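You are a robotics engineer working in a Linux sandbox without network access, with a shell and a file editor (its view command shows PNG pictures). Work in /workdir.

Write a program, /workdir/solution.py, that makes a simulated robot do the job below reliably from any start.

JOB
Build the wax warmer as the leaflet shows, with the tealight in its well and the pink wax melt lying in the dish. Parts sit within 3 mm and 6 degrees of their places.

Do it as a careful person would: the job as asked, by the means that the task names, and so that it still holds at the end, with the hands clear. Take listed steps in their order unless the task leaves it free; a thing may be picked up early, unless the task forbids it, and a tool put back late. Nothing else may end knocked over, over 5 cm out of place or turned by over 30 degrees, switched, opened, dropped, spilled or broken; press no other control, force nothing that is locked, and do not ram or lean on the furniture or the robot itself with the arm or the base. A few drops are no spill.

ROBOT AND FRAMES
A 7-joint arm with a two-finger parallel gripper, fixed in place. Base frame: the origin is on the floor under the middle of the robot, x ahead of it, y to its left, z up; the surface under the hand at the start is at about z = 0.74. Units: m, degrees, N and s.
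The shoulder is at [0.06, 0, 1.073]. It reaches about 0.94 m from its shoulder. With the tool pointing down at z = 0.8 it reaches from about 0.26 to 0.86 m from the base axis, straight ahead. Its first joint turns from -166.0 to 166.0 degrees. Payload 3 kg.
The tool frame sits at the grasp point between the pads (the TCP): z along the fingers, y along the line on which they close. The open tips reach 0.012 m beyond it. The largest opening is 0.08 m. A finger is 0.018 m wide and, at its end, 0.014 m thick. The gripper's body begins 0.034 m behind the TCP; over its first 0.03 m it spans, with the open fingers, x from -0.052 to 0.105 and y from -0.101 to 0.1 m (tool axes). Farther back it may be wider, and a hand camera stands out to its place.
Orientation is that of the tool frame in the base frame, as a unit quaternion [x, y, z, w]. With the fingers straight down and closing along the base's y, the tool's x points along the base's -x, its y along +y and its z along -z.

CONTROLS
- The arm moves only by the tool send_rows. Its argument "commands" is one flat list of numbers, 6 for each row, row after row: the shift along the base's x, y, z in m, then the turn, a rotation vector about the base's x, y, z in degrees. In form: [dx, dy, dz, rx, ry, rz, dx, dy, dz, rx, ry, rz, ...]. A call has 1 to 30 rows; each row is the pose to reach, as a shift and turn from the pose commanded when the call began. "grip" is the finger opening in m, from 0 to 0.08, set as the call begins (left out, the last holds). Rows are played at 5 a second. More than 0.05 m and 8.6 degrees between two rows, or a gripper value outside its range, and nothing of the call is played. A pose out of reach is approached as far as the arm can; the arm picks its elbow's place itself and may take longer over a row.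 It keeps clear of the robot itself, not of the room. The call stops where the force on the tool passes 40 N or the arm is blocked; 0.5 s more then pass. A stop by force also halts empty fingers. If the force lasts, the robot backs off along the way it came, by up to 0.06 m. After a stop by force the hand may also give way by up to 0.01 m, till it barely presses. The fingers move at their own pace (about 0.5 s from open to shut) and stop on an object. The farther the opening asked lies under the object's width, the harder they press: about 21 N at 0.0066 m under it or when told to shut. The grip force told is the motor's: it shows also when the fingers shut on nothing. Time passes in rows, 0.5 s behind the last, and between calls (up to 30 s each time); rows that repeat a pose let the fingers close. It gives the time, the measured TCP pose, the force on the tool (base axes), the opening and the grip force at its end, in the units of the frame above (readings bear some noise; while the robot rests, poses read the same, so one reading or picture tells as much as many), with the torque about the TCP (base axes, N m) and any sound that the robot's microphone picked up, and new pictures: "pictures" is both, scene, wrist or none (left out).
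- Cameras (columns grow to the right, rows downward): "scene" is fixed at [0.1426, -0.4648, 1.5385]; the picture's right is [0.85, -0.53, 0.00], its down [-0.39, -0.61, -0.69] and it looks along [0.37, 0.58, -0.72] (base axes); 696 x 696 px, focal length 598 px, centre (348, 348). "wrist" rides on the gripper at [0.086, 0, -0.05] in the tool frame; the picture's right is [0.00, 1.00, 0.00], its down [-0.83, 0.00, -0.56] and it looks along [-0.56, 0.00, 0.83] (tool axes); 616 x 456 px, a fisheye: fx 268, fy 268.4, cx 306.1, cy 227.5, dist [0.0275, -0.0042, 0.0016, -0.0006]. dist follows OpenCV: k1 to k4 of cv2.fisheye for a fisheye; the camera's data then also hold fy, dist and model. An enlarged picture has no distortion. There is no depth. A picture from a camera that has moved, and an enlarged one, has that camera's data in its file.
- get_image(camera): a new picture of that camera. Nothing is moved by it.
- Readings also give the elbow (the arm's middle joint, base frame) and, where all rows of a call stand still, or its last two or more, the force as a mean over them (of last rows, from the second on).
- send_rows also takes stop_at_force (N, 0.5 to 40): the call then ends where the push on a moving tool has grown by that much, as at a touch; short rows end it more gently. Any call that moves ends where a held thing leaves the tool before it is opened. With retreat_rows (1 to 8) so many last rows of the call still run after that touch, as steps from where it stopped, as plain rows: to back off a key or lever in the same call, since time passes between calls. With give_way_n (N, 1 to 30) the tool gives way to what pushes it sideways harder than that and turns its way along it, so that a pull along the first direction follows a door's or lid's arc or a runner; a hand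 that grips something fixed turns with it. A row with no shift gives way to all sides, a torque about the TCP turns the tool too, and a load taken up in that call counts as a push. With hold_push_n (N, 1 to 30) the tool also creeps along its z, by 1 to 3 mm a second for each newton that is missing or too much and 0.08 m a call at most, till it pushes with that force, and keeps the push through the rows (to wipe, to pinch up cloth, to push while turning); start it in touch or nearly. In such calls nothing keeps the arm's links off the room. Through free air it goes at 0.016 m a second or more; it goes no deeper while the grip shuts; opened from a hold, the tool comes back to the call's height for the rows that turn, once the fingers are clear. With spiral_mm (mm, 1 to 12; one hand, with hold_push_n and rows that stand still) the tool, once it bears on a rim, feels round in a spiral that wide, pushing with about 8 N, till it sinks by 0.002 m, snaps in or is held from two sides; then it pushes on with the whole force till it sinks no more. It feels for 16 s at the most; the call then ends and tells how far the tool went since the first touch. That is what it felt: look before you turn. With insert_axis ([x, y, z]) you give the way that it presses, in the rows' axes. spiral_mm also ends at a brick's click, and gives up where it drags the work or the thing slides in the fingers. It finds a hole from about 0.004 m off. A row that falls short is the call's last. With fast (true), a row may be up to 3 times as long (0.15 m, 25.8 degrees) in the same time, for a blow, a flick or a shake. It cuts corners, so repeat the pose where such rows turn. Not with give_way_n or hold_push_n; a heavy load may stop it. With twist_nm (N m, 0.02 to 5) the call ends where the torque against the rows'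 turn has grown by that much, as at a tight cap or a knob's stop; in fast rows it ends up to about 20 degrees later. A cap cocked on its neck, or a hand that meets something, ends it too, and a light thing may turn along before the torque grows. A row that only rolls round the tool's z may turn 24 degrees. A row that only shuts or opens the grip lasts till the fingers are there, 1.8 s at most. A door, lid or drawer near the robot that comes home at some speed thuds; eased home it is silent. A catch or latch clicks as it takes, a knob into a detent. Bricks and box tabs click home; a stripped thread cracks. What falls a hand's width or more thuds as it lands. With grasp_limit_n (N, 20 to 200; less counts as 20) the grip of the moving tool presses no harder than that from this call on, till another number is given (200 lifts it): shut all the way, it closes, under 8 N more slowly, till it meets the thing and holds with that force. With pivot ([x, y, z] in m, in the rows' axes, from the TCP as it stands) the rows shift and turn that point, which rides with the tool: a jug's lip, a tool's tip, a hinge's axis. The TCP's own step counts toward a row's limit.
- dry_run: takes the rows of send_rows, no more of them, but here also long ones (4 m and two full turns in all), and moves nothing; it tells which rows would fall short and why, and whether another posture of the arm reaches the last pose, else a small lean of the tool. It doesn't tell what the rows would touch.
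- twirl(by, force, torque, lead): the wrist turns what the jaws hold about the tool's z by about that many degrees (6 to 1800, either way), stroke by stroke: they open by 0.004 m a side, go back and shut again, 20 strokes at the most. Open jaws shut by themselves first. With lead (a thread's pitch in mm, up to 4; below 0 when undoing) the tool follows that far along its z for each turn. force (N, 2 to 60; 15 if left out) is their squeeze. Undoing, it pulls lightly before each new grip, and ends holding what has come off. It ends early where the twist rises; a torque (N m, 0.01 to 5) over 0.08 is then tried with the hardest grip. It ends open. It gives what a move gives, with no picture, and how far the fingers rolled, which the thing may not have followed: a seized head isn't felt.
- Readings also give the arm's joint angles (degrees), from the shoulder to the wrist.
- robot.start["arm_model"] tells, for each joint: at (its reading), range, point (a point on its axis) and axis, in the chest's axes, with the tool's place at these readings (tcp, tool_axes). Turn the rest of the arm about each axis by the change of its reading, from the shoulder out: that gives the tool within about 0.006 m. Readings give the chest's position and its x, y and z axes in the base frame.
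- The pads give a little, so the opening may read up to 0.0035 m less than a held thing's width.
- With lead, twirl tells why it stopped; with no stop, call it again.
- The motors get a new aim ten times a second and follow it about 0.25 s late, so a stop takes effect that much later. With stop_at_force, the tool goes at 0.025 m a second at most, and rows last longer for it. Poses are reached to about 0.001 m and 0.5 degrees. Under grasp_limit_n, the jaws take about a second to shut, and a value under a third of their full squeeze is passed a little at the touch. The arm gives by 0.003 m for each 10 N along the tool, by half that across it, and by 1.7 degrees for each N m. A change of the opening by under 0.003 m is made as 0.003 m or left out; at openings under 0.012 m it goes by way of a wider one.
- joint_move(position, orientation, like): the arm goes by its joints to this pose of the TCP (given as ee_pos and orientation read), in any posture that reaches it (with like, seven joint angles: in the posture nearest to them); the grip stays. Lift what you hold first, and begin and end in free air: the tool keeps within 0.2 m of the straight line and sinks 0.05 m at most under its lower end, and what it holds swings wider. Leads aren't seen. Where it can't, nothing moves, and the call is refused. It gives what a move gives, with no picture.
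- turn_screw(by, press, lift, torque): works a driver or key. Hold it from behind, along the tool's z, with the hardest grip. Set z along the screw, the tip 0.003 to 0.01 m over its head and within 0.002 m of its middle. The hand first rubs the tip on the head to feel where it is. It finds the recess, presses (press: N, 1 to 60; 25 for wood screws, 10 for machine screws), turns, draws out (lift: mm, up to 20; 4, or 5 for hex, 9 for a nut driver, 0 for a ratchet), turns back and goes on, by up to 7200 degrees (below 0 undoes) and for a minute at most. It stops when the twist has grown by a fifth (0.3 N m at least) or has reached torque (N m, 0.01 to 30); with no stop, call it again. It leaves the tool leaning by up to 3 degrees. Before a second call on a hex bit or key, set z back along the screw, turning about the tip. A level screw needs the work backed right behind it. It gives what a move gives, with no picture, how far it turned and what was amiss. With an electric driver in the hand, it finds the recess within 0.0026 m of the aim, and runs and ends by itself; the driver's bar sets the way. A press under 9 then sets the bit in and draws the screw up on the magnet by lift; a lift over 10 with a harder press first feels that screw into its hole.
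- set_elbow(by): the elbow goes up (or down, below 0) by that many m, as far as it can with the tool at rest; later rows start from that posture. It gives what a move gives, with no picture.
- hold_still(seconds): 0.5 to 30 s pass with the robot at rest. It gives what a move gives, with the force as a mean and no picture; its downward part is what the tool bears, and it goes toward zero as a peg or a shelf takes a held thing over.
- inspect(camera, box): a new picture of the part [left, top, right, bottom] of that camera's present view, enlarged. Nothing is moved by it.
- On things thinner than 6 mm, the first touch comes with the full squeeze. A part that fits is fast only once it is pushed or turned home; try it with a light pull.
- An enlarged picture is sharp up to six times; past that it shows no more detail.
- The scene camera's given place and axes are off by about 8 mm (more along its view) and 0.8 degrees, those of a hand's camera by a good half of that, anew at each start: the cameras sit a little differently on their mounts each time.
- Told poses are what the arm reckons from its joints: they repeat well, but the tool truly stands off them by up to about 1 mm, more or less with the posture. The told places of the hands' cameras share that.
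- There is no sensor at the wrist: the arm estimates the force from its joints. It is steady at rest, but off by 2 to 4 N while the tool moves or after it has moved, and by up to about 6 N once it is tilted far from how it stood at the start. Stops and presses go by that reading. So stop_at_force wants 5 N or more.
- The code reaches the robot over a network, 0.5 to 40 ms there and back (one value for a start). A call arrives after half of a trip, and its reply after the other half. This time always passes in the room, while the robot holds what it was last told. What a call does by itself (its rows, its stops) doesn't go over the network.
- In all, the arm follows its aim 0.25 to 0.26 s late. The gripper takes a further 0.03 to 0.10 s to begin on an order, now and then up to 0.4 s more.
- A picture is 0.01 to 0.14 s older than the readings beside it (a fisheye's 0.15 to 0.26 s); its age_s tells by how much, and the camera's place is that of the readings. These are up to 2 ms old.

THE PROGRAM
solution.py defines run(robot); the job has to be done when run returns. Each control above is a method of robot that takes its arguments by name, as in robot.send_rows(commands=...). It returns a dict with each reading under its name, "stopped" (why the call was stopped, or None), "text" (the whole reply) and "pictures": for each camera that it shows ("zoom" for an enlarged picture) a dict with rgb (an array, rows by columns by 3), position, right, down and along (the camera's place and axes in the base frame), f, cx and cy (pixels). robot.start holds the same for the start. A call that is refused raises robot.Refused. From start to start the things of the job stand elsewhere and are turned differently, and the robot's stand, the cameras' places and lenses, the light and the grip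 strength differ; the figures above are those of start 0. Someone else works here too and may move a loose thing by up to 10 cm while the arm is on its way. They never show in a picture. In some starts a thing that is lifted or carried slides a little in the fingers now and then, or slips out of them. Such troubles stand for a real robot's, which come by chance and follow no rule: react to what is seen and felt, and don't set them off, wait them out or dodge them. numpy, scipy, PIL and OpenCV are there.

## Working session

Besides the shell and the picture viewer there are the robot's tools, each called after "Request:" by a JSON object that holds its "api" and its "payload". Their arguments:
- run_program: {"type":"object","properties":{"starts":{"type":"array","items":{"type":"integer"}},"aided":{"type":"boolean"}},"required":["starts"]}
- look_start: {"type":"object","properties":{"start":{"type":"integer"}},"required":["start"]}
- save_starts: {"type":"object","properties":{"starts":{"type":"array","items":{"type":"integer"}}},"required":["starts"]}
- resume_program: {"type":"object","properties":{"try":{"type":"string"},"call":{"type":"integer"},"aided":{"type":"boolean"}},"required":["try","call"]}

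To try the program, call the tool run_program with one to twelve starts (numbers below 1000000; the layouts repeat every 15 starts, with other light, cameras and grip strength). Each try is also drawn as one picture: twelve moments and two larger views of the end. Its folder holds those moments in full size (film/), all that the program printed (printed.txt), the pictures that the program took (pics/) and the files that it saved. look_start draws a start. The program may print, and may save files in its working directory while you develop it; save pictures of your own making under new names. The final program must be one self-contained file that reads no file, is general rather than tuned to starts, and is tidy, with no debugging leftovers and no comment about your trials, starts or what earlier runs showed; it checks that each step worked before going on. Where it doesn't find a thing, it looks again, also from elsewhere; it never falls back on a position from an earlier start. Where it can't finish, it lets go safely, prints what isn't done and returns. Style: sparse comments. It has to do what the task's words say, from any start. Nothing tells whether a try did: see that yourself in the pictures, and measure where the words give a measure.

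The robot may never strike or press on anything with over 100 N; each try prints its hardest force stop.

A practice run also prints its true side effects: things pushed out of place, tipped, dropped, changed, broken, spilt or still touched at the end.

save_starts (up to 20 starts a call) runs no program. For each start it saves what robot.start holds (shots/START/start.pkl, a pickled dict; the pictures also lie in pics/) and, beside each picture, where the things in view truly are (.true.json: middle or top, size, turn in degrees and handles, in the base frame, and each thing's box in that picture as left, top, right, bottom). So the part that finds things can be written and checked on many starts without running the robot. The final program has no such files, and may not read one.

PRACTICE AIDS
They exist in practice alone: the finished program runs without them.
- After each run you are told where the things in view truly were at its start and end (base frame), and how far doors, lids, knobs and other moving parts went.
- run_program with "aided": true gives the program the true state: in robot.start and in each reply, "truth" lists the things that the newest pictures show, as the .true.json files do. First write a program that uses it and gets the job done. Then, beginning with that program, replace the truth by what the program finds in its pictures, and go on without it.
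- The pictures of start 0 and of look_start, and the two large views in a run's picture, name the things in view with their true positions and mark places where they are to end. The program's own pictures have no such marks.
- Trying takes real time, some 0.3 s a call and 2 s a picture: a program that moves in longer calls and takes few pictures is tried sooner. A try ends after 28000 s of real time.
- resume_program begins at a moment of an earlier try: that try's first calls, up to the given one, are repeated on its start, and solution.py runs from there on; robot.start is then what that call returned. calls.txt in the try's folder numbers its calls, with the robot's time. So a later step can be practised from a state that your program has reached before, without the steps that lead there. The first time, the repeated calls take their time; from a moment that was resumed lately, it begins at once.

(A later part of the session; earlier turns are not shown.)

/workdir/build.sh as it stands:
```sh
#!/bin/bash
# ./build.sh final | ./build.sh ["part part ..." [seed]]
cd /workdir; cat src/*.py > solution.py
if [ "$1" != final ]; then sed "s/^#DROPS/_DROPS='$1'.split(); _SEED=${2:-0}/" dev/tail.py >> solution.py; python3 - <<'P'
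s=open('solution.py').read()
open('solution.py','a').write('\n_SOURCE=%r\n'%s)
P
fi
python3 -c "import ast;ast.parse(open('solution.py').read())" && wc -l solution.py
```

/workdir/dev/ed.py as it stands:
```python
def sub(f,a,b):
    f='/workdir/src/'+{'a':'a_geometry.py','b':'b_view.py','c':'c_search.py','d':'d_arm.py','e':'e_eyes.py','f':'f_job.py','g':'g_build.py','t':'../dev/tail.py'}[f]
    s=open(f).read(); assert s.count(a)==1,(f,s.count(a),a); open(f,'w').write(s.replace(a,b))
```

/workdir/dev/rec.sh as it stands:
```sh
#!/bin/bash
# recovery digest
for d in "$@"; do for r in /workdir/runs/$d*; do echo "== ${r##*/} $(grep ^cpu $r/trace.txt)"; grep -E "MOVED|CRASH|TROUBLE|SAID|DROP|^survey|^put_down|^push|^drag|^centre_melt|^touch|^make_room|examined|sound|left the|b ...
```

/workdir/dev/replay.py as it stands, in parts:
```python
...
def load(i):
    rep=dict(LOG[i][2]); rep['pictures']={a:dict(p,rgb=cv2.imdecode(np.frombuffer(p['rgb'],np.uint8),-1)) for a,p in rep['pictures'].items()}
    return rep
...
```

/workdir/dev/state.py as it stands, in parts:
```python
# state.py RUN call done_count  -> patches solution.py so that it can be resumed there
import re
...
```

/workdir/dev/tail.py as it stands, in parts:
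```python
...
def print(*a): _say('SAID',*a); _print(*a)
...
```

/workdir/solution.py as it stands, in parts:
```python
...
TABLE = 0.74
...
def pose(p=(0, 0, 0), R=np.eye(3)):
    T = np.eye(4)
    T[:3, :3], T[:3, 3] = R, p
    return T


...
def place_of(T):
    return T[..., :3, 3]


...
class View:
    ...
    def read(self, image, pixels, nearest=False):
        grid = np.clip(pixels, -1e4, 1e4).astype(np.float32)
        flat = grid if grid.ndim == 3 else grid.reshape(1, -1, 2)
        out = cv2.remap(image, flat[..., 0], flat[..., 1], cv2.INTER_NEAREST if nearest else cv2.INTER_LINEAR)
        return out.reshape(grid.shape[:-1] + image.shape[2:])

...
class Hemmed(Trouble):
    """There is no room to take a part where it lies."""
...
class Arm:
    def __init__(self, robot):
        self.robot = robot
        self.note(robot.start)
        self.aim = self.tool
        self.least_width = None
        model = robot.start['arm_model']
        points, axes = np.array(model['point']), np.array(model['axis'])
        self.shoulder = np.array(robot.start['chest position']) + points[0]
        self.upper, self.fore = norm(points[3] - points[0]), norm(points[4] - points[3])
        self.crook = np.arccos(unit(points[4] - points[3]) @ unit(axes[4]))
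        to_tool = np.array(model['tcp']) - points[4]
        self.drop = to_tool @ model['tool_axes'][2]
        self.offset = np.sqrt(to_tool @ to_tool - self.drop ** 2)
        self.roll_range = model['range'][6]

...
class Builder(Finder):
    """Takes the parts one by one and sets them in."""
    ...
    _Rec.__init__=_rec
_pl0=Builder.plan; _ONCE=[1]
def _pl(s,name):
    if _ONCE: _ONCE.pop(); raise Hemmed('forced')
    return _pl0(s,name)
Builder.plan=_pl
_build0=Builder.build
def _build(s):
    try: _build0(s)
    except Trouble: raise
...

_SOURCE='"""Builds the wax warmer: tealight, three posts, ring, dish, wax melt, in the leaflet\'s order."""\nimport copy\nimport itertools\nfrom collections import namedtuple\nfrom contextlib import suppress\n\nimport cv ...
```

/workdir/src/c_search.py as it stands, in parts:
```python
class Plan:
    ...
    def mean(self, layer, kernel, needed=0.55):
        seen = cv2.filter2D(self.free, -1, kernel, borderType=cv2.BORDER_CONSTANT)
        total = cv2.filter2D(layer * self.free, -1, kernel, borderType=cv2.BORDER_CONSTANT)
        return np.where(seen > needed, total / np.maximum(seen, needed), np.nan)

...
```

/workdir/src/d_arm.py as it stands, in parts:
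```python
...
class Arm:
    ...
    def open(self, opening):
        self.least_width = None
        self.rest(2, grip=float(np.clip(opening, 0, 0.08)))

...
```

```bash
cd /workdir && awk '/^pick post3/{c++} c>=1' runs/033_start63/trace.txt | cut -c1-230 | head -120
```

```text
pick post3
  #124 t346 rows2 {'grip': 0.027} [555.3 234.6 876.2] F [-0.7 -0.7  1.1] w26.8 
  #125 t350 rows15  [526.3 425.4 887.7] F [-0.6 -0.9 -1. ] w26.8 
    fit85 @126 fit holder zoom q1.00 e1.00 n115 [502.4 388.1 739.8] lean 0.1 yaw 57 d[-0.  -0.2  0. ] ERR[ 0.4 -0.9 -0.2] tilt0
  #127 t351 rows6  [526.6 425.3 850.9] F [-1.4  0.5  0.5] w26.8 
    fit86 @128 fit holder zoom q1.00 e1.00 n115 [502.3 388.3 739.9] lean 0.1 yaw 57 d[-0.1  0.2  0. ] ERR[ 0.3 -0.6 -0.1] tilt0
  #129 t353 rows3  [526.6 425.2 850.9] F [-1.6  0.4  0.4] w26.8 
  #130 t355 rows7 {'stop_at_force': 7.0} [525.6 424.8 807.4] F [-1.2 -1.   0.8] w26.8 
  #131 t357 rows5 {'grip': 0.0, 'grasp_limit_n': 40} [525.6 424.9 807.6] F [-1.2 -0.8  0.9] w11.8 
  #132 t359 rows8  [526.2 425.  832.6] F [-0.9 -1.  -1.3] w11.8 
line_up post3
  #133 t363 rows18  [531.8 158.3 853.7] F [-0.1 -0.8 -1.9] w11.8 
    fit87 @134 fit foot zoom q0.93 e0.95 n126 [565.5 190.5 739.9] lean 0.1 yaw -18 d[-0.6 -0.2 -0.3] ERR[-0.5 -0.4 -0.1] tilt0
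    fit88 @135 fit post wide q0.88 e0.91 n89 [534.  159.5 791.7] lean 1.6 yaw 47 d[ 1.8  1.2 -0. ] ERR[-0.1 -0.1 -0.8] tilt0
  #136 t364 rows3  [531.8 158.3 853.8] F [-0.1 -0.9 -1.9] w11.8 
  #137 t366 rows5 {'stop_at_force': 7.0} [531.  158.8 831.4] F [-1.1 -0.2 -1.3] w11.8 
  #138 t367 rows2  [531.  158.3 831.6] F [-1.4 -1.2 -0.8] w11.8 
    fit89 @139 fit foot zoom q0.87 e0.83 n73 [565.9 191.  739.9] lean 0.1 yaw -18 d[ 0.4  0.5 -0. ] ERR[-0.1  0.  -0.1] tilt0 x5
    fit94 @140 fit post wide q0.97 e0.98 n96 [533.4 159.9 769.6] lean 2.0 yaw 47 d[2.  1.6 0. ] ERR[-0.8 -0.  -0.9] tilt0
    fit95 @141 measure_post_end post zoom q0.93 e0.96 n90 [533.2 159.7 769.6] lean 1.7 yaw 47 d[-0.1 -0.1 -0. ] ERR[-0.8  0.  -0.9] tilt0
    fit96 @141 measure_post_end foot zoom q1.00 e1.00 n60 [531.9 159.9 761.9] lean 0.0 yaw 0 d[-0.1 -0.1 -0. ] ERR[-34.1 -31.1  21.9] tilt0
touch_down
  #142 t371 rows14  [571.8 298.5 842.1] F [ 0.9 -0.1 -0.2] w11.8 
    fit97 @143 fit post wide q0.98 e0.99 n100 [573.3 299.  780. ] lean 0.6 yaw 67 d[ 0.2 -0.4 -0. ] ERR[ 0.  -0.7 -0.5] tilt1
  #144 t373 rows10  [572.  298.3 832. ] F [-0.2 -0.9 -0.4] w11.8 
  #145 t374 rows1 {'stop_at_force': 7.0} [572.1 298.5 826.6] F [ 0.  -1.4  0.5] w11.8 
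  #146 t379 rows30 {'stop_at_force': 7.0} [572.5 298.6 801.6] F [-0.4 -0.8  0.6] w11.8 stopped in row 21: force
  #147 t382 rows15  [530.9 158.8 853.3] F [-2.2 -1.   0.8] w11.8 
    fit98 @148 fit foot zoom q0.91 e0.94 n106 [565.8 190.7 739.8] lean 0.1 yaw -18 d[-0.1 -0.2 -0.1] ERR[-0.2 -0.3 -0.2] tilt0 x5
    fit103 @149 fit post wide q0.98 e0.99 n98 [531.9 158.4 791.7] lean 0.9 yaw -20 d[ 0.2 -0.7 -0. ] ERR[ 0.2 -0.   0.1] tilt1
  #150 t384 rows3  [531.  158.8 853.4] F [-2.3 -0.9  1. ] w11.8 
  #151 t385 rows5 {'stop_at_force': 7.0} [530.8 158.5 831.3] F [-0.7 -1.6  0.4] w11.8 
  #152 t386 rows2  [530.8 158.4 831.4] F [-0.7 -1.6  0.2] w11.8 
    fit104 @153 fit foot zoom q0.86 e0.84 n72 [565.9 191.  739.9] lean 0.1 yaw -17 d[0.2 0.3 0.1] ERR[-0.1 -0.  -0.1] tilt0 x5
    fit109 @154 fit post wide q0.97 e0.98 n97 [531.7 158.8 769.8] lean 0.4 yaw -20 d[ 0.1  0.1 -0. ] ERR[-0.1  0.1 -0.7] tilt1
    fit110 @155 measure_post_end post zoom q0.95 e0.97 n91 [531.6 158.7 769.8] lean 0.2 yaw -20 d[ 0.   0.1 -0. ] ERR[-0.5 -0.2 -0.7] tilt1
    fit111 @155 measure_post_end foot zoom q0.96 e0.96 n51 [532.  159.8 761.9] lean 0.0 yaw -0 d[-0. -0. -0.] ERR[-34.  -31.2  21.9] tilt0
  #156 t388 rows3  [530.6 158.5 827.2] F [-0.5 -1.4 -0.6] w11.8 
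  #157 t391 rows18 {'stop_at_force': 7.0} [530.8 158.6 823.2] F [-0.5 -1.3  0.7] w11.8 stopped in row 15: force
  #158 t393 rows17 {'stop_at_force': 12} [530.7 158.7 823.1] F [-0.2 -0.6  1.3] w11.8 stopped in row 6: force
TROUBLE Missed the post did not go in
recover post3
  #159 t395 rows9  [530.8 158.6 863.1] F [-0.9  0.1 -0.4] w11.8 
line_up post3
  #160 t398 rows8  [530.5 158.4 853.4] F [ 0.1 -0.3 -0.5] w11.8 
    fit112 @161 fit foot zoom q0.86 e0.91 n110 [565.8 190.9 739.8] lean 0.1 yaw -18 d[-0.1 -0.  -0.1] ERR[-0.2 -0.1 -0.2] tilt0 x5
    fit117 @162 fit post wide q1.00 e1.00 n100 [530.8 158.2 791.8] lean 1.2 yaw -20 d[-0.5 -0.5 -0. ] ERR[ 0.4 -0.1 -0.8] tilt2
  #163 t399 rows3  [530.5 158.4 853.2] F [ 0.1 -0.2 -0.4] w11.8 
  #164 t400 rows5 {'stop_at_force': 7.0} [530.6 158.3 831.2] F [-1.5 -1.1 -0.6] w11.8 
  #165 t401 rows2  [530.7 158.3 831.4] F [-1.3 -1.1 -0.7] w11.8 
    fit118 @166 fit foot zoom q0.86 e0.84 n72 [566.  191.  739.8] lean 0.1 yaw -17 d[ 0.2  0.1 -0. ] ERR[ 0.   0.  -0.2] tilt0 x5
    fit123 @167 fit post wide q0.94 e0.96 n94 [530.5 157.9 769.8] lean 1.6 yaw -20 d[-0.9 -0.7 -0. ] ERR[ 0.4 -0.2  0.2] tilt2
    fit124 @168 measure_post_end post zoom q0.87 e0.92 n85 [530.4 158.  769.8] lean 1.2 yaw -20 d[-1.1 -0.6 -0. ] ERR[ 0.1 -0.4  0.3] tilt2
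    fit125 @168 measure_post_end foot zoom q0.96 e0.96 n44 [532.  159.9 761.8] lean 0.0 yaw -0 d[-0.1 -0.  -0. ] ERR[-34.  -31.1  21.8] tilt0
  #169 t403 rows3  [530.3 158.4 827.8] F [-0.9 -0.1  0.4] w11.8 
  #170 t407 rows18 {'stop_at_force': 7.0} [530.7 158.8 823.1] F [-0.3 -1.7  1.2] w11.8 stopped in row 15: force
  #171 t408 rows17 {'stop_at_force': 12} [530.7 159.1 823. ] F [ 0.8 -2.5  0.7] w11.8 stopped in row 7: force
TROUBLE Missed the post did not go in
recover post3
  #172 t411 rows9  [530.3 158.4 862.7] F [-2.1 -1.5  0. ] w11.8 
line_up post3
  #173 t414 rows12  [530.2 158.8 853.3] F [-0.5 -1.2 -0.4] w11.8 
    fit126 @174 fit foot zoom q0.96 e0.97 n128 [566.2 190.4 739.8] lean 0.1 yaw -18 d[ 0.3 -0.6  0.1] ERR[ 0.2 -0.5 -0.2] tilt0
    fit127 @175 fit post wide q0.95 e0.97 n95 [530.7 158.2 791.6] lean 0.9 yaw -50 d[-1.8 -0.5 -0.1] ERR[ 0.2 -0.4 -0.9] tilt2
  #176 t415 rows3  [530.4 158.9 853.1] F [-0.8 -0.8  0.8] w11.8 
  #177 t417 rows5 {'stop_at_force': 7.0} [530.5 158.3 831.4] F [-1.5 -1.3 -0.2] w11.8 
  #178 t418 rows2  [530.5 158.3 831.4] F [-1.4 -1.1 -0.3] w11.8 
    fit128 @179 fit foot zoom q0.97 e0.91 n102 [566.1 190.7 740. ] lean 0.1 yaw -17 d[-0.   0.3  0.1] ERR[ 0.1 -0.3 -0. ] tilt0
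    fit129 @180 fit post wide q0.98 e0.99 n98 [529.7 157.7 769.8] lean 2.0 yaw -50 d[-1.9 -0.6 -0. ] ERR[ 0.1  0.1 -0.8] tilt3
    fit130 @181 measure_post_end post zoom q1.00 e1.00 n98 [529.5 157.8 769.8] lean 1.9 yaw -50 d[-2.1 -0.5 -0. ] ERR[-0.2  0.1 -0.7] tilt3
    fit131 @181 measure_post_end foot zoom q0.95 e0.95 n42 [532.2 159.6 762. ] lean 0.0 yaw 0 d[-0.1  0.  -0. ] ERR[-33.8 -31.4  22. ] tilt0
  #182 t419 rows3  [530.4 158.2 827.4] F [-1.7 -1.6 -0.1] w11.8 
  #183 t422 rows17 {'stop_at_force': 7.0} [530.5 158.4 823.1] F [-0.8 -0.6  1.5] w11.8 stopped in row 13: force
  #184 t424 rows17 {'stop_at_force': 12} [530.9 158.7 822.9] F [-0.5 -0.9  0.5] w11.8 stopped in row 7: force
TROUBLE Missed the post did not go in
recover post3
  #185 t426 rows9  [530.9 158.4 862.6] F [-0.5 -1.3  0.9] w11.8 
put_down
touch_down
  #186 t430 rows14  [571.9 298.  841.6] F [ 0.4 -0.9 -0.3] w11.8 
    fit132 @187 fit post wide q0.98 e0.99 n101 [572. 298. 780.] lean 1.1 yaw -10 d[-2.2 -2.3 -0.1] ERR[ 0.6 -0.3 -0.6] tilt2
  #188 t432 rows10  [570.6 298.3 831.5] F [-1.3 -2.3 -0.2] w11.8 
  #189 t433 rows1 {'stop_at_force': 7.0} [570.7 298.2 826.9] F [-1.9 -0.7  0.6] w11.8 
  #190 t438 rows30 {'stop_at_force': 7.0} [571.5 298.7 801.2] F [-0.4 -0.9  1.4] w11.8 stopped in row 21: force
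  #191 t439 rows2 {'grip': 0.027} [570.7 298.  801. ] F [-0.1 -1.2  0.7] w26.8 
  #192 t442 rows9  [571.  297.8 869.8] F [-0.5 -0.7 -0.1] w26.8 
find post3
examine post3
  #193 t443 rows4  [571.8 299.2 922.7] F [ 0.1 -0.9 -0.2] w26.8 
  #195 t447 rows18  [571.8 298.9 922.5] F [-0.5 -2.1 -1.6] w26.8 
    joint fit133 1.00 [572.3 299.  739.8] lean 0.2 yaw 0 brass post ERR[ 0.4 -0.1 -0.7] tilt0
    joint fit135 1.00 [572.3 299.  739.9] lean 0.2 yaw 0 brass post ERR[ 0.4 -0.1 -0.6] tilt0
    joint fit137 1.00 [572.3 299.  739.9] lean 0.2 yaw 0 brass post ERR[ 0.4 -0.1 -0.6] tilt0
  #197 t449 rows3  [572.  297.8 922.5] F [ 0.  -2.5 -1.2] w26.8 
  #199 t453 rows18  [571.5 297.7 922.5] F [-0.4  0.4 -0.5] w26.8 
    joint fit139 1.00 [572.1 298.6 740.4] lean 0.1 yaw 0 brass post ERR[ 0.1 -0.3 -0.1] tilt0
    joint fit141 1.00 [572.1 298.6 740.4] lean 0.1 yaw 0 brass post ERR[ 0.1 -0.3 -0.1] tilt0
    joint fit143 1.00 [572.1 298.6 740.4] lean 0.1 yaw 0 brass post ERR[ 0.1 -0.3 -0.1] tilt0
    examined True [572.1 298.7 740. ] lean 0.0 yaw 0
pick post3
  #201 t455 rows2 {'grip': 0.027} [571.5 297.6 922.4] F [-0.4  0.4 -0.4] w26.8 
  #202 t456 rows3  [571.4 297.5 881.9] F [-0.7 -0.5  0.1] w26.8 
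    fit145 @203 fit post zoom q1.00 e1.00 n184 [572.7 299.3 740. ] lean 0.0 yaw -3 d[0.6 0.6 0. ] ERR[ 0.7  0.4 -0.5] tilt0
  #204 t458 rows6  [571.9 298.7 845. ] F [-0.5 -1.5  0.3] w26.8 
    fit146 @205 fit post zoom q1.00 e1.00 n184 [572.3 298.8 740.1] lean 0.1 yaw -0 d[-0.5 -0.6  0. ] ERR[ 0.3 -0.2 -0.4] tilt0
  #206 t459 rows3  [571.4 297.7 844.9] F [-0.9 -2.1 -0.2] w26.8 
  #207 t461 rows7 {'stop_at_force': 7.0} [571.6 297.7 801.5] F [-1.2 -0.7 -0.1] w26.8 
  #208 t463 rows5 {'grip': 0.0, 'grasp_limit_n': 40} [571.6 297.7 801.6] F [-1.  -0.5  0.2] w11.8 
  #209 t465 rows8  [571.7 297.6 827.2] F [ 0.3 -1.6 -0.8] w11.8 
line_up post3
  #210 t468 rows14  [531.4 158.5 853.7] F [ 1.1 -1.2  0.4] w11.8 
    fit147 @211 fit foot zoom q0.93 e0.94 n123 [565.7 190.6 740. ] lean 0.1 yaw -18 d[-0.4 -0.1  0. ] ERR[-0.3 -0.4 -0. ] tilt0
    fit148 @212 fit post wide q0.94 e0.96 n93 [532.4 160.5 791.7] lean 1.4 yaw 20 d[ 0.7  1.7 -0. ] ERR[-0.1 -0.5 -0.8] tilt0
  #213 t470 rows3  [531.4 158.5 853.8] F [ 1.1 -1.3  0.2] w11.8 
  #214 t471 rows5 {'stop_at_force': 7.0} [530.5 158.1 831.8] F [-1.7 -2.3 -0.7] w11.8 
  #215 t472 rows2  [530.7 158.2 832.1] F [-1.5 -2.2 -1. ] w11.8 
    fit149 @216 fit foot zoom q0.94 e0.96 n100 [565.9 190.8 739.9] lean 0.1 yaw -17 d[ 0.2  0.1 -0. ] ERR[-0.1 -0.2 -0.1] tilt0
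    fit150 @217 fit post wide q0.99 e0.99 n98 [531.8 159.8 770.1] lean 1.3 yaw 20 d[ 0.9  1.3 -0. ] ERR[ 0.3 -1.  -0.4] tilt0
    fit151 @218 measure_post_end post zoom q1.00 e1.00 n99 [531.7 159.7 770.1] lean 1.6 yaw 19 d[0.8 1.2 0. ] ERR[ 0.1 -1.4 -0.4] tilt0
    fit152 @218 measure_post_end foot zoom q0.98 e0.98 n56 [532.  159.6 762. ] lean 0.0 yaw 0 d[-0.  -0.1 -0. ] ERR[-34.  -31.4  22. ] tilt0
```

```bash
cd /workdir && python3 - <<'P'
import pickle
LOG,_=pickle.load(open('runs/033_start63/log.pkl','rb'))
for i in (24,25,26,27): print(i,{k:v for k,v in LOG[i][1].items() if k!='commands'},LOG[i][1]['commands'][-6:],'\n',[l[:330] for l in LOG[i][2]['text'].split('\n') if not l.startswith(('truth','joint','elbow','chest','ft_','orient'))],LOG[i][2]['stopped'])
P
cat > dev/track.py <<'P'
# tracking error (tool - aim), rebuilt from the logs as Arm.send does
import sys,glob,pickle,numpy as np
np.set_printoptions(precision=2,suppress=True,linewidth=200)
def errs(d):
    LOG,_=pickle.load(open(d+'/log.pkl','rb')); aim=np.array(LOG[0][2]['ee_pos']); out=[]
    for i,(n,k,r) in enumerate(LOG):
        if n!='send_rows': continue
        R=np.reshape(k['commands'],(-1,6)); t=np.array(r['ee_pos']); st=r['stopped']; start=aim; aim=start+R[-1,:3]; way=R[-1,:3]
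        if st and "row's line" in st and np.linalg.norm(R[-1,3:])<1: u=way/np.linalg.norm(way); aim=start+u*((t-start)@u)
        elif st or 'hold_push_n' in k or np.linalg.norm(t-aim)>.004: aim=t
        out.append((i,len(R),k,(t-aim)*1e3,way*1e3,st,r['grip_width']))
    return out
if __name__=='__main__':
    rows=[]
    for a in sys.argv[1:]:
        for d in sorted(glob.glob(f'/workdir/runs/{a}*')):
            E=errs(d); mine=[]
            for j,e in enumerate(E[:-2]):
                if e[1]==2 and set(e[2])=={'commands'} and not e[4].any() and .008<e[6]<.015 and 'stop_at_force' in E[j+2][2]:
                    rows.append(np.r_[e[3][:2],E[j+1][3][:2],E[j+2][3][:2]]); mine.append(rows[-1][:4])
            free=np.array([e[3][:2] for e in E if set(e[2])=={'commands'} and not e[5]])
            if '-v' in sys.argv: print(d[-12:],'free mean first/last',free[:12].mean(0),free[-25:].mean(0),np.array(mine)[:3].ravel())
    X=np.array(rows); print(len(X),'mean',X.mean(0),'sd',X.std(0)); print(np.corrcoef(X.T))
    for g in (0,.5,1): print(g,'rms at mouth',np.sqrt(((X[:,2:4]-g*X[:,:2])**2).sum(1).mean()),'max',np.linalg.norm(X[:,2:4]-g*X[:,:2],axis=1).max())
P
python3 dev/track.py 030 031 032 -v; python3 dev/track.py 033 -v
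```

```text
24 {'stop_at_force': 5} [0.0, 0.0, -0.007, 0.0, 0.0, 0.0] 
 ['time: 175.1', 'ee_pos: [0.5345, 0.3302, 0.764]', 'wrist_force: [0.1, -0.2, 1.1]', 'grip_width: 0.0', 'finger_force: 18.7', "stopped in row 11: the force on the tool changed by as much as was asked; the commanded pose now lies on the row's line, as far along as the tool got"] stopped in row 11: the force on the tool changed by as much as was asked; the commanded pose now lies on the row's line, as far along as the tool got
25 {'hold_push_n': 5} [-0.00493, -0.028355, 0.0, 0.0, 0.0, -0.0] 
 ['time: 181.6', 'ee_pos: [0.5299, 0.3034, 0.7639]', 'wrist_force: [-1.1, 1.3, 4.6]', 'grip_width: 0.0', 'finger_force: 19.2'] None
26 {'hold_push_n': 5} [-0.002828, -0.011868, 0.0001, -0.186077, -0.176179, -0.121904] 
 ['time: 184.9', 'ee_pos: [0.5273, 0.2915, 0.764]', 'wrist_force: [-0.7, 0.1, 5.9]', 'mean force: [-0.54, 0.09, 5.22]', 'grip_width: 0.0', 'finger_force: 18.7'] None
27 {} [-0.0, -0.0, 0.04, -0.0, -0.0, 0.0] 
 ['time: 187.3', 'ee_pos: [0.5267, 0.2902, 0.8014]', 'wrist_force: [0.7, -1.1, 1.2]', 'mean force: [0.48, -1.07, 0.98]', 'grip_width: 0.0', 'finger_force: 18.9'] None
/030_start36 free mean first/last [ 0.3 -0. ] [ 0.12 -0.23] [ 0.34  0.35  0.38 -0.46  0.24  0.28  0.33  0.49  0.15  0.38  0.62 -0.36]
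/030_start37 free mean first/last [-0.09  0.14] [-0.11  0.23] [ 0.57  0.11  0.24 -0.51 -0.03  0.34 -0.55  0.28 -0.01  0.17  0.17 -0.17]
/030_start38 free mean first/last [ 0.02 -0.01] [-0.2  -0.03] [-0.13  0.27 -0.34  0.05  0.13  0.11  0.32  0.17  0.26  0.08  0.46  0.22]
/030_start39 free mean first/last [-0.08  0.17] [-0.31  0.5 ] [-0.06  0.64 -0.19  0.87 -0.15  0.36 -0.06  0.65 -0.52  0.68 -0.55 -0.04]
/030_start40 free mean first/last [-0.24 -0.23] [-0.21 -0.06] [-0.09 -0.27 -0.19 -0.26 -0.38 -0.22 -0.58 -0.09 -0.24 -0.67 -0.28 -0.11]
/030_start41 free mean first/last [-0.04 -0.15] [-0.13  0.13] [ 0.09 -0.21  0.13 -0.28  0.03 -0.34 -0.29  0.34  0.22  0.44  0.14  0.64]
/030_start42 free mean first/last [ 0.03 -0.01] [0.48 0.01] [ 0.29 -0.36 -0.   -0.    0.83  0.1   0.12 -0.04  0.6  -0.09  0.43 -0.08]
/030_start43 free mean first/last [0.34 0.03] [0.48 0.14] [ 0.49  0.02  0.5   0.2   0.32 -0.05  0.26  0.1   0.42 -0.14  0.34 -0.12]
/030_start44 free mean first/last [-0.09  0.05] [ 0.35 -0.4 ] [ 0.45  0.19  0.33 -0.2   0.36  0.07 -0.15 -0.64  0.09  0.03  0.12 -0.33]
/030_start45 free mean first/last [-0.11 -0.21] [ 0.09 -0.14] [-0.12 -0.44 -0.28  0.49 -0.13  0.2   0.59 -0.4   0.3   0.43  0.08 -0.03]
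/030_start46 free mean first/last [-0.02  0.09] [-0.02 -0.16] [ 0.4  -0.28  0.41 -0.02 -0.01 -0.13  0.23 -0.16 -0.05 -0.13 -0.19  0.1 ]
/030_start47 free mean first/last [ 0.09 -0.21] [-0.11  0.2 ] [ 0.01 -0.09  0.54 -0.28 -0.15 -0.66  0.2  -0.56 -0.29 -0.05 -0.63 -0.15]
/031_start48 free mean first/last [-0.15  0.21] [0.27 0.22] [ 0.12  0.17  0.31  0.05  0.09 -0.03  0.09 -0.21  0.35  0.2   0.33  0.29]
/031_start49 free mean first/last [0.09 0.23] [ 0.02 -0.14] [ 0.25  0.04  0.37  0.54  0.2   0.32  0.39  0.25  0.21  0.43 -0.32  0.43]
/031_start50 free mean first/last [-0.16  0.15] [-0.23  0.69] [ 0.17  0.43  0.01  0.26  0.03  0.41 -0.07  0.23  0.55  0.6  -0.45  0.74]
/031_start51 free mean first/last [-0.1  -0.03] [-0.1  -0.09] [-0.3   0.04 -0.55 -0.09 -0.13 -0.55 -0.13 -0.2  -0.09  0.18 -0.59 -0.04]
/031_start52 free mean first/last [-0.05  0.19] [-0.27  0.31] [-0.12  0.46 -0.4   0.23 -0.29  0.21  0.08 -0.26  0.13  0.08 -0.61  0.36]
/031_start53 free mean first/last [ 0.27 -0.06] [0.14 0.07] [-0.02  0.16 -0.32 -0.07  0.11  0.73  0.03  0.41 -0.26  0.05  0.2  -0.07]
/031_start54 free mean first/last [0.08 0.12] [-0.24  0.33] [ 0.24  0.26 -0.39  0.17 -0.07 -0.15  0.47 -0.09  0.33  0.18  0.03  0.  ]
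/031_start55 free mean first/last [ 0.1 -0.2] [-0.15 -0.27] [-0.21 -0.24 -0.32 -0.38  0.23 -0.26  0.4  -0.48 -0.42 -0.09  0.09 -0.29]
/031_start56 free mean first/last [-0.04 -0.06] [-0.08  0.09] [ 0.45 -0.29 -0.27 -0.47  0.11  0.37 -0.47 -0.46 -0.08  0.28 -0.11 -0.21]
/031_start57 free mean first/last [-0.12 -0.04] [0.06 0.12] [-0.15  0.01  0.17 -0.01 -0.14 -0.62 -0.08  0.01  0.05 -0.16 -0.11  0.14]
/031_start58 free mean first/last [0.03 0.09] [ 0.03 -0.16] [-0.17  0.47 -0.25  0.34 -0.13  0.24  0.17  0.28 -0.02 -0.38 -0.17  0.01]
/031_start59 free mean first/last [ 0.16 -0.02] [-0.01 -0.07] [ 0.09  0.23 -0.05 -0.04  0.19  0.17 -0.46 -0.57  0.18 -0.27  0.1   0.48]
/032_start60 free mean first/last [-0.   -0.03] [-0.15  0.37] [-0.08  0.09 -0.22  0.07]
/032_start61 free mean first/last [-0.01  0.04] [-0.03  0.05] [-0.26  0.02  0.08  0.29 -0.22  0.42 -0.04 -0.41 -0.23 -0.26 -0.31 -0.19]
/032_start62 free mean first/last [-0.09 -0.32] [ 0.05 -0.38] [-0.2   0.08 -0.1  -0.13  0.36 -0.71  0.44 -0.86  0.38 -0.06  0.37  0.04]
/032_start63 free mean first/last [ 0.03 -0.06] [0.37 0.46] [ 0.48 -0.02  0.4   0.14]
/032_start64 free mean first/last [-0.11 -0.1 ] [ 0.16 -0.46] [ 0.16 -0.15  0.59 -0.05 -0.02 -0.37 -0.03 -0.27 -0.05  0.28 -0.47 -0.65]
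/032_start65 free mean first/last [-0.25  0.02] [ 0.19 -0.04] [ 0.52  0.72  0.51  0.69 -0.14 -0.54  0.29 -0.71  0.03 -0.47  0.25 -0.21]
/032_start66 free mean first/last [-0.24  0.12] [-0.17 -0.  ] [-0.41  0.88 -0.83  0.2   0.3   0.21  0.27 -0.2   0.45  0.28 -0.11 -0.43]
/032_start67 free mean first/last [-0.04  0.08] [-0.24 -0.16] [ 0.5  -0.16 -0.06 -0.41 -0.08 -0.36  0.36 -0.08 -0.09 -0.51 -0.05 -0.6 ]
101 mean [ 0.08  0.04  0.02 -0.03  0.23  0.14] sd [0.27 0.34 0.34 0.34 0.32 0.29]
[[ 1.    0.08  0.46  0.    0.32 -0.12]
 [ 0.08  1.   -0.14  0.41  0.13  0.17]
 [ 0.46 -0.14  1.   -0.1   0.45 -0.11]
 [ 0.    0.41 -0.1   1.    0.02  0.34]
 [ 0.32  0.13  0.45  0.02  1.   -0.22]
 [-0.12  0.17 -0.11  0.34 -0.22  1.  ]]
0 rms at mouth 0.4836515909062629 max 0.9691712954893493
0.5 rms at mouth 0.43965125130298915 max 0.9057848806420904
1 rms at mouth 0.4991596006596425 max 1.0225654013313992
/033_start63 free mean first/last [ 0.18 -0.61] [-0.56 -1.01] [-0.49 -1.16 -0.45 -1.54 -0.47 -1.29 -0.39 -0.74 -0.39 -0.91 -0.73 -0.88]
13 mean [-0.66 -1.23 -0.67 -1.12 -0.43 -1.09] sd [0.23 0.23 0.27 0.27 0.23 0.28]
[[ 1.   -0.24  0.2  -0.09  0.26  0.07]
 [-0.24  1.   -0.01  0.64  0.36  0.36]
 [ 0.2  -0.01  1.   -0.08  0.48 -0.23]
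 [-0.09  0.64 -0.08  1.    0.36  0.75]
 [ 0.26  0.36  0.48  0.36  1.   -0.03]
 [ 0.07  0.36 -0.23  0.75 -0.03  1.  ]]
0 rms at mouth 1.3585393174005933 max 1.6478155236555272
0.5 rms at mouth 0.698239200252514 max 0.9789609287402494
1 rms at mouth 0.39897146610906525 max 0.5915623382197208
```

```bash
cd /workdir && python3 - <<'P'
exec(open('dev/ed.py').read())
sub('d', """            self.aim = self.tool
        if self.least_width""", """            self.aim = self.tool
        elif not options:
            # Takes up, bit by bit, a lasting offset between the pose asked and the pose reached.
            self.aim = pose((place_of(self.tool) - place_of(self.aim)) * [0.25, 0.25, 0]) @ self.aim
        if self.least_width""")
P
./build.sh stop_ring && python3 dev/state.py 032_start63 90 2 && python3 - <<'P'
s=open('solution.py').read()
s=s.replace("if abs(aside) <= (body @ side).max() + 0.003 and bottom < TABLE + 0.03:","if 0:",1)
s=s.replace("\n_build0=Builder.build\n","""
_pl0=Builder.plan; _ONCE=[1]
def _pl(s,name):
    if _ONCE: _ONCE.pop(); raise Hemmed('forced')
    return _pl0(s,name)
Builder.plan=_pl
_build0=Builder.build
""",1)
open('solution.py','w').write(s)
P
```

```text
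2282 solution.py
{'foot': array([566., 191., 740.]), 'tealight': array([566., 192., 756.]), 'holder': array([502., 388., 740.]), 'ring': array([609.,  -2., 752.]), 'dish': array([ 580., -191.,  740.]), 'melt': array([651., 321., 740.]), 'rest': array([609.,  -2., 740.]), 'post1': array([610., 177., 747.]), 'post2': array([556., 236., 740.]), 'post3': array([527., 426., 746.])}
```

Request:
{"api": "resume_program", "payload": {"try": "032_start63", "call": 81, "aided": true}}

```text
start 63: the program ran to its end; ended at 364 s after 138 calls; force stops 0; side effects: none; picture: runs/034_start63/film.png
truly, at the start (base frame, m): warmer foot middle [0.566, 0.191, 0.751], turned 132.0 degrees; brass post middle [0.527, 0.427, 0.788], turned -123.0 degrees; brass post middle [0.502, 0.389, 0.788], turned -123.0 degrees; brass post middle [0.478, 0.351, 0.788], turned -123.0 degrees; tealight middle [0.681, 0.488, 0.748], turned -67.0 degrees; dish ring middle [0.609, -0.002, 0.755], turned -74.0 degrees; wax dish middle [0.58, -0.191, 0.755], turned 6.0 degrees; wax melt middle [0.651, 0.321, 0.748], turned 22.0 degrees; ring rest middle [0.609, -0.002, 0.746], turned -94.0 degrees
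truly, at the end (base frame, m): warmer foot middle [0.566, 0.191, 0.751], turned 132.0 degrees; brass post middle [0.532, 0.16, 0.789], turned -134.0 degrees; brass post middle [0.556, 0.236, 0.789], turned -74.0 degrees; brass post middle [0.61, 0.177, 0.789], turned -143.0 degrees; tealight middle [0.566, 0.192, 0.764], turned -26.0 degrees; dish ring middle [0.609, -0.002, 0.755], turned -74.0 degrees; wax melt middle [0.651, 0.321, 0.748], turned 22.0 degrees; ring rest middle [0.609, -0.002, 0.746], turned -94.0 degrees; post holder middle [0.502, 0.389, 0.751], turned -123.0 degrees; leaflet middle [0.891, 0.164, 0.873], turned -90.0 degrees
```

```bash
cd /workdir && N=30 dev/rec.sh 034 && ./build.sh "tealight post1 post2 post3 stop_ring" 3
```

```text
== 034_start63 cpu 16 calls 136
survey
ex True [532.2 320.6 746. ] lean 90.0 yaw 80
TROUBLE Hemmed forced
make_room post2
drag post2
ex True [524.6 279.7 746. ] lean 90.0 yaw 80
put_down
touch_down
ex True [536.3 278.7 746. ] lean 90.0 yaw 30
put_down
touch_down
ex True [622.7 104.7 740. ] lean 0.0 yaw -0
2282 solution.py
```

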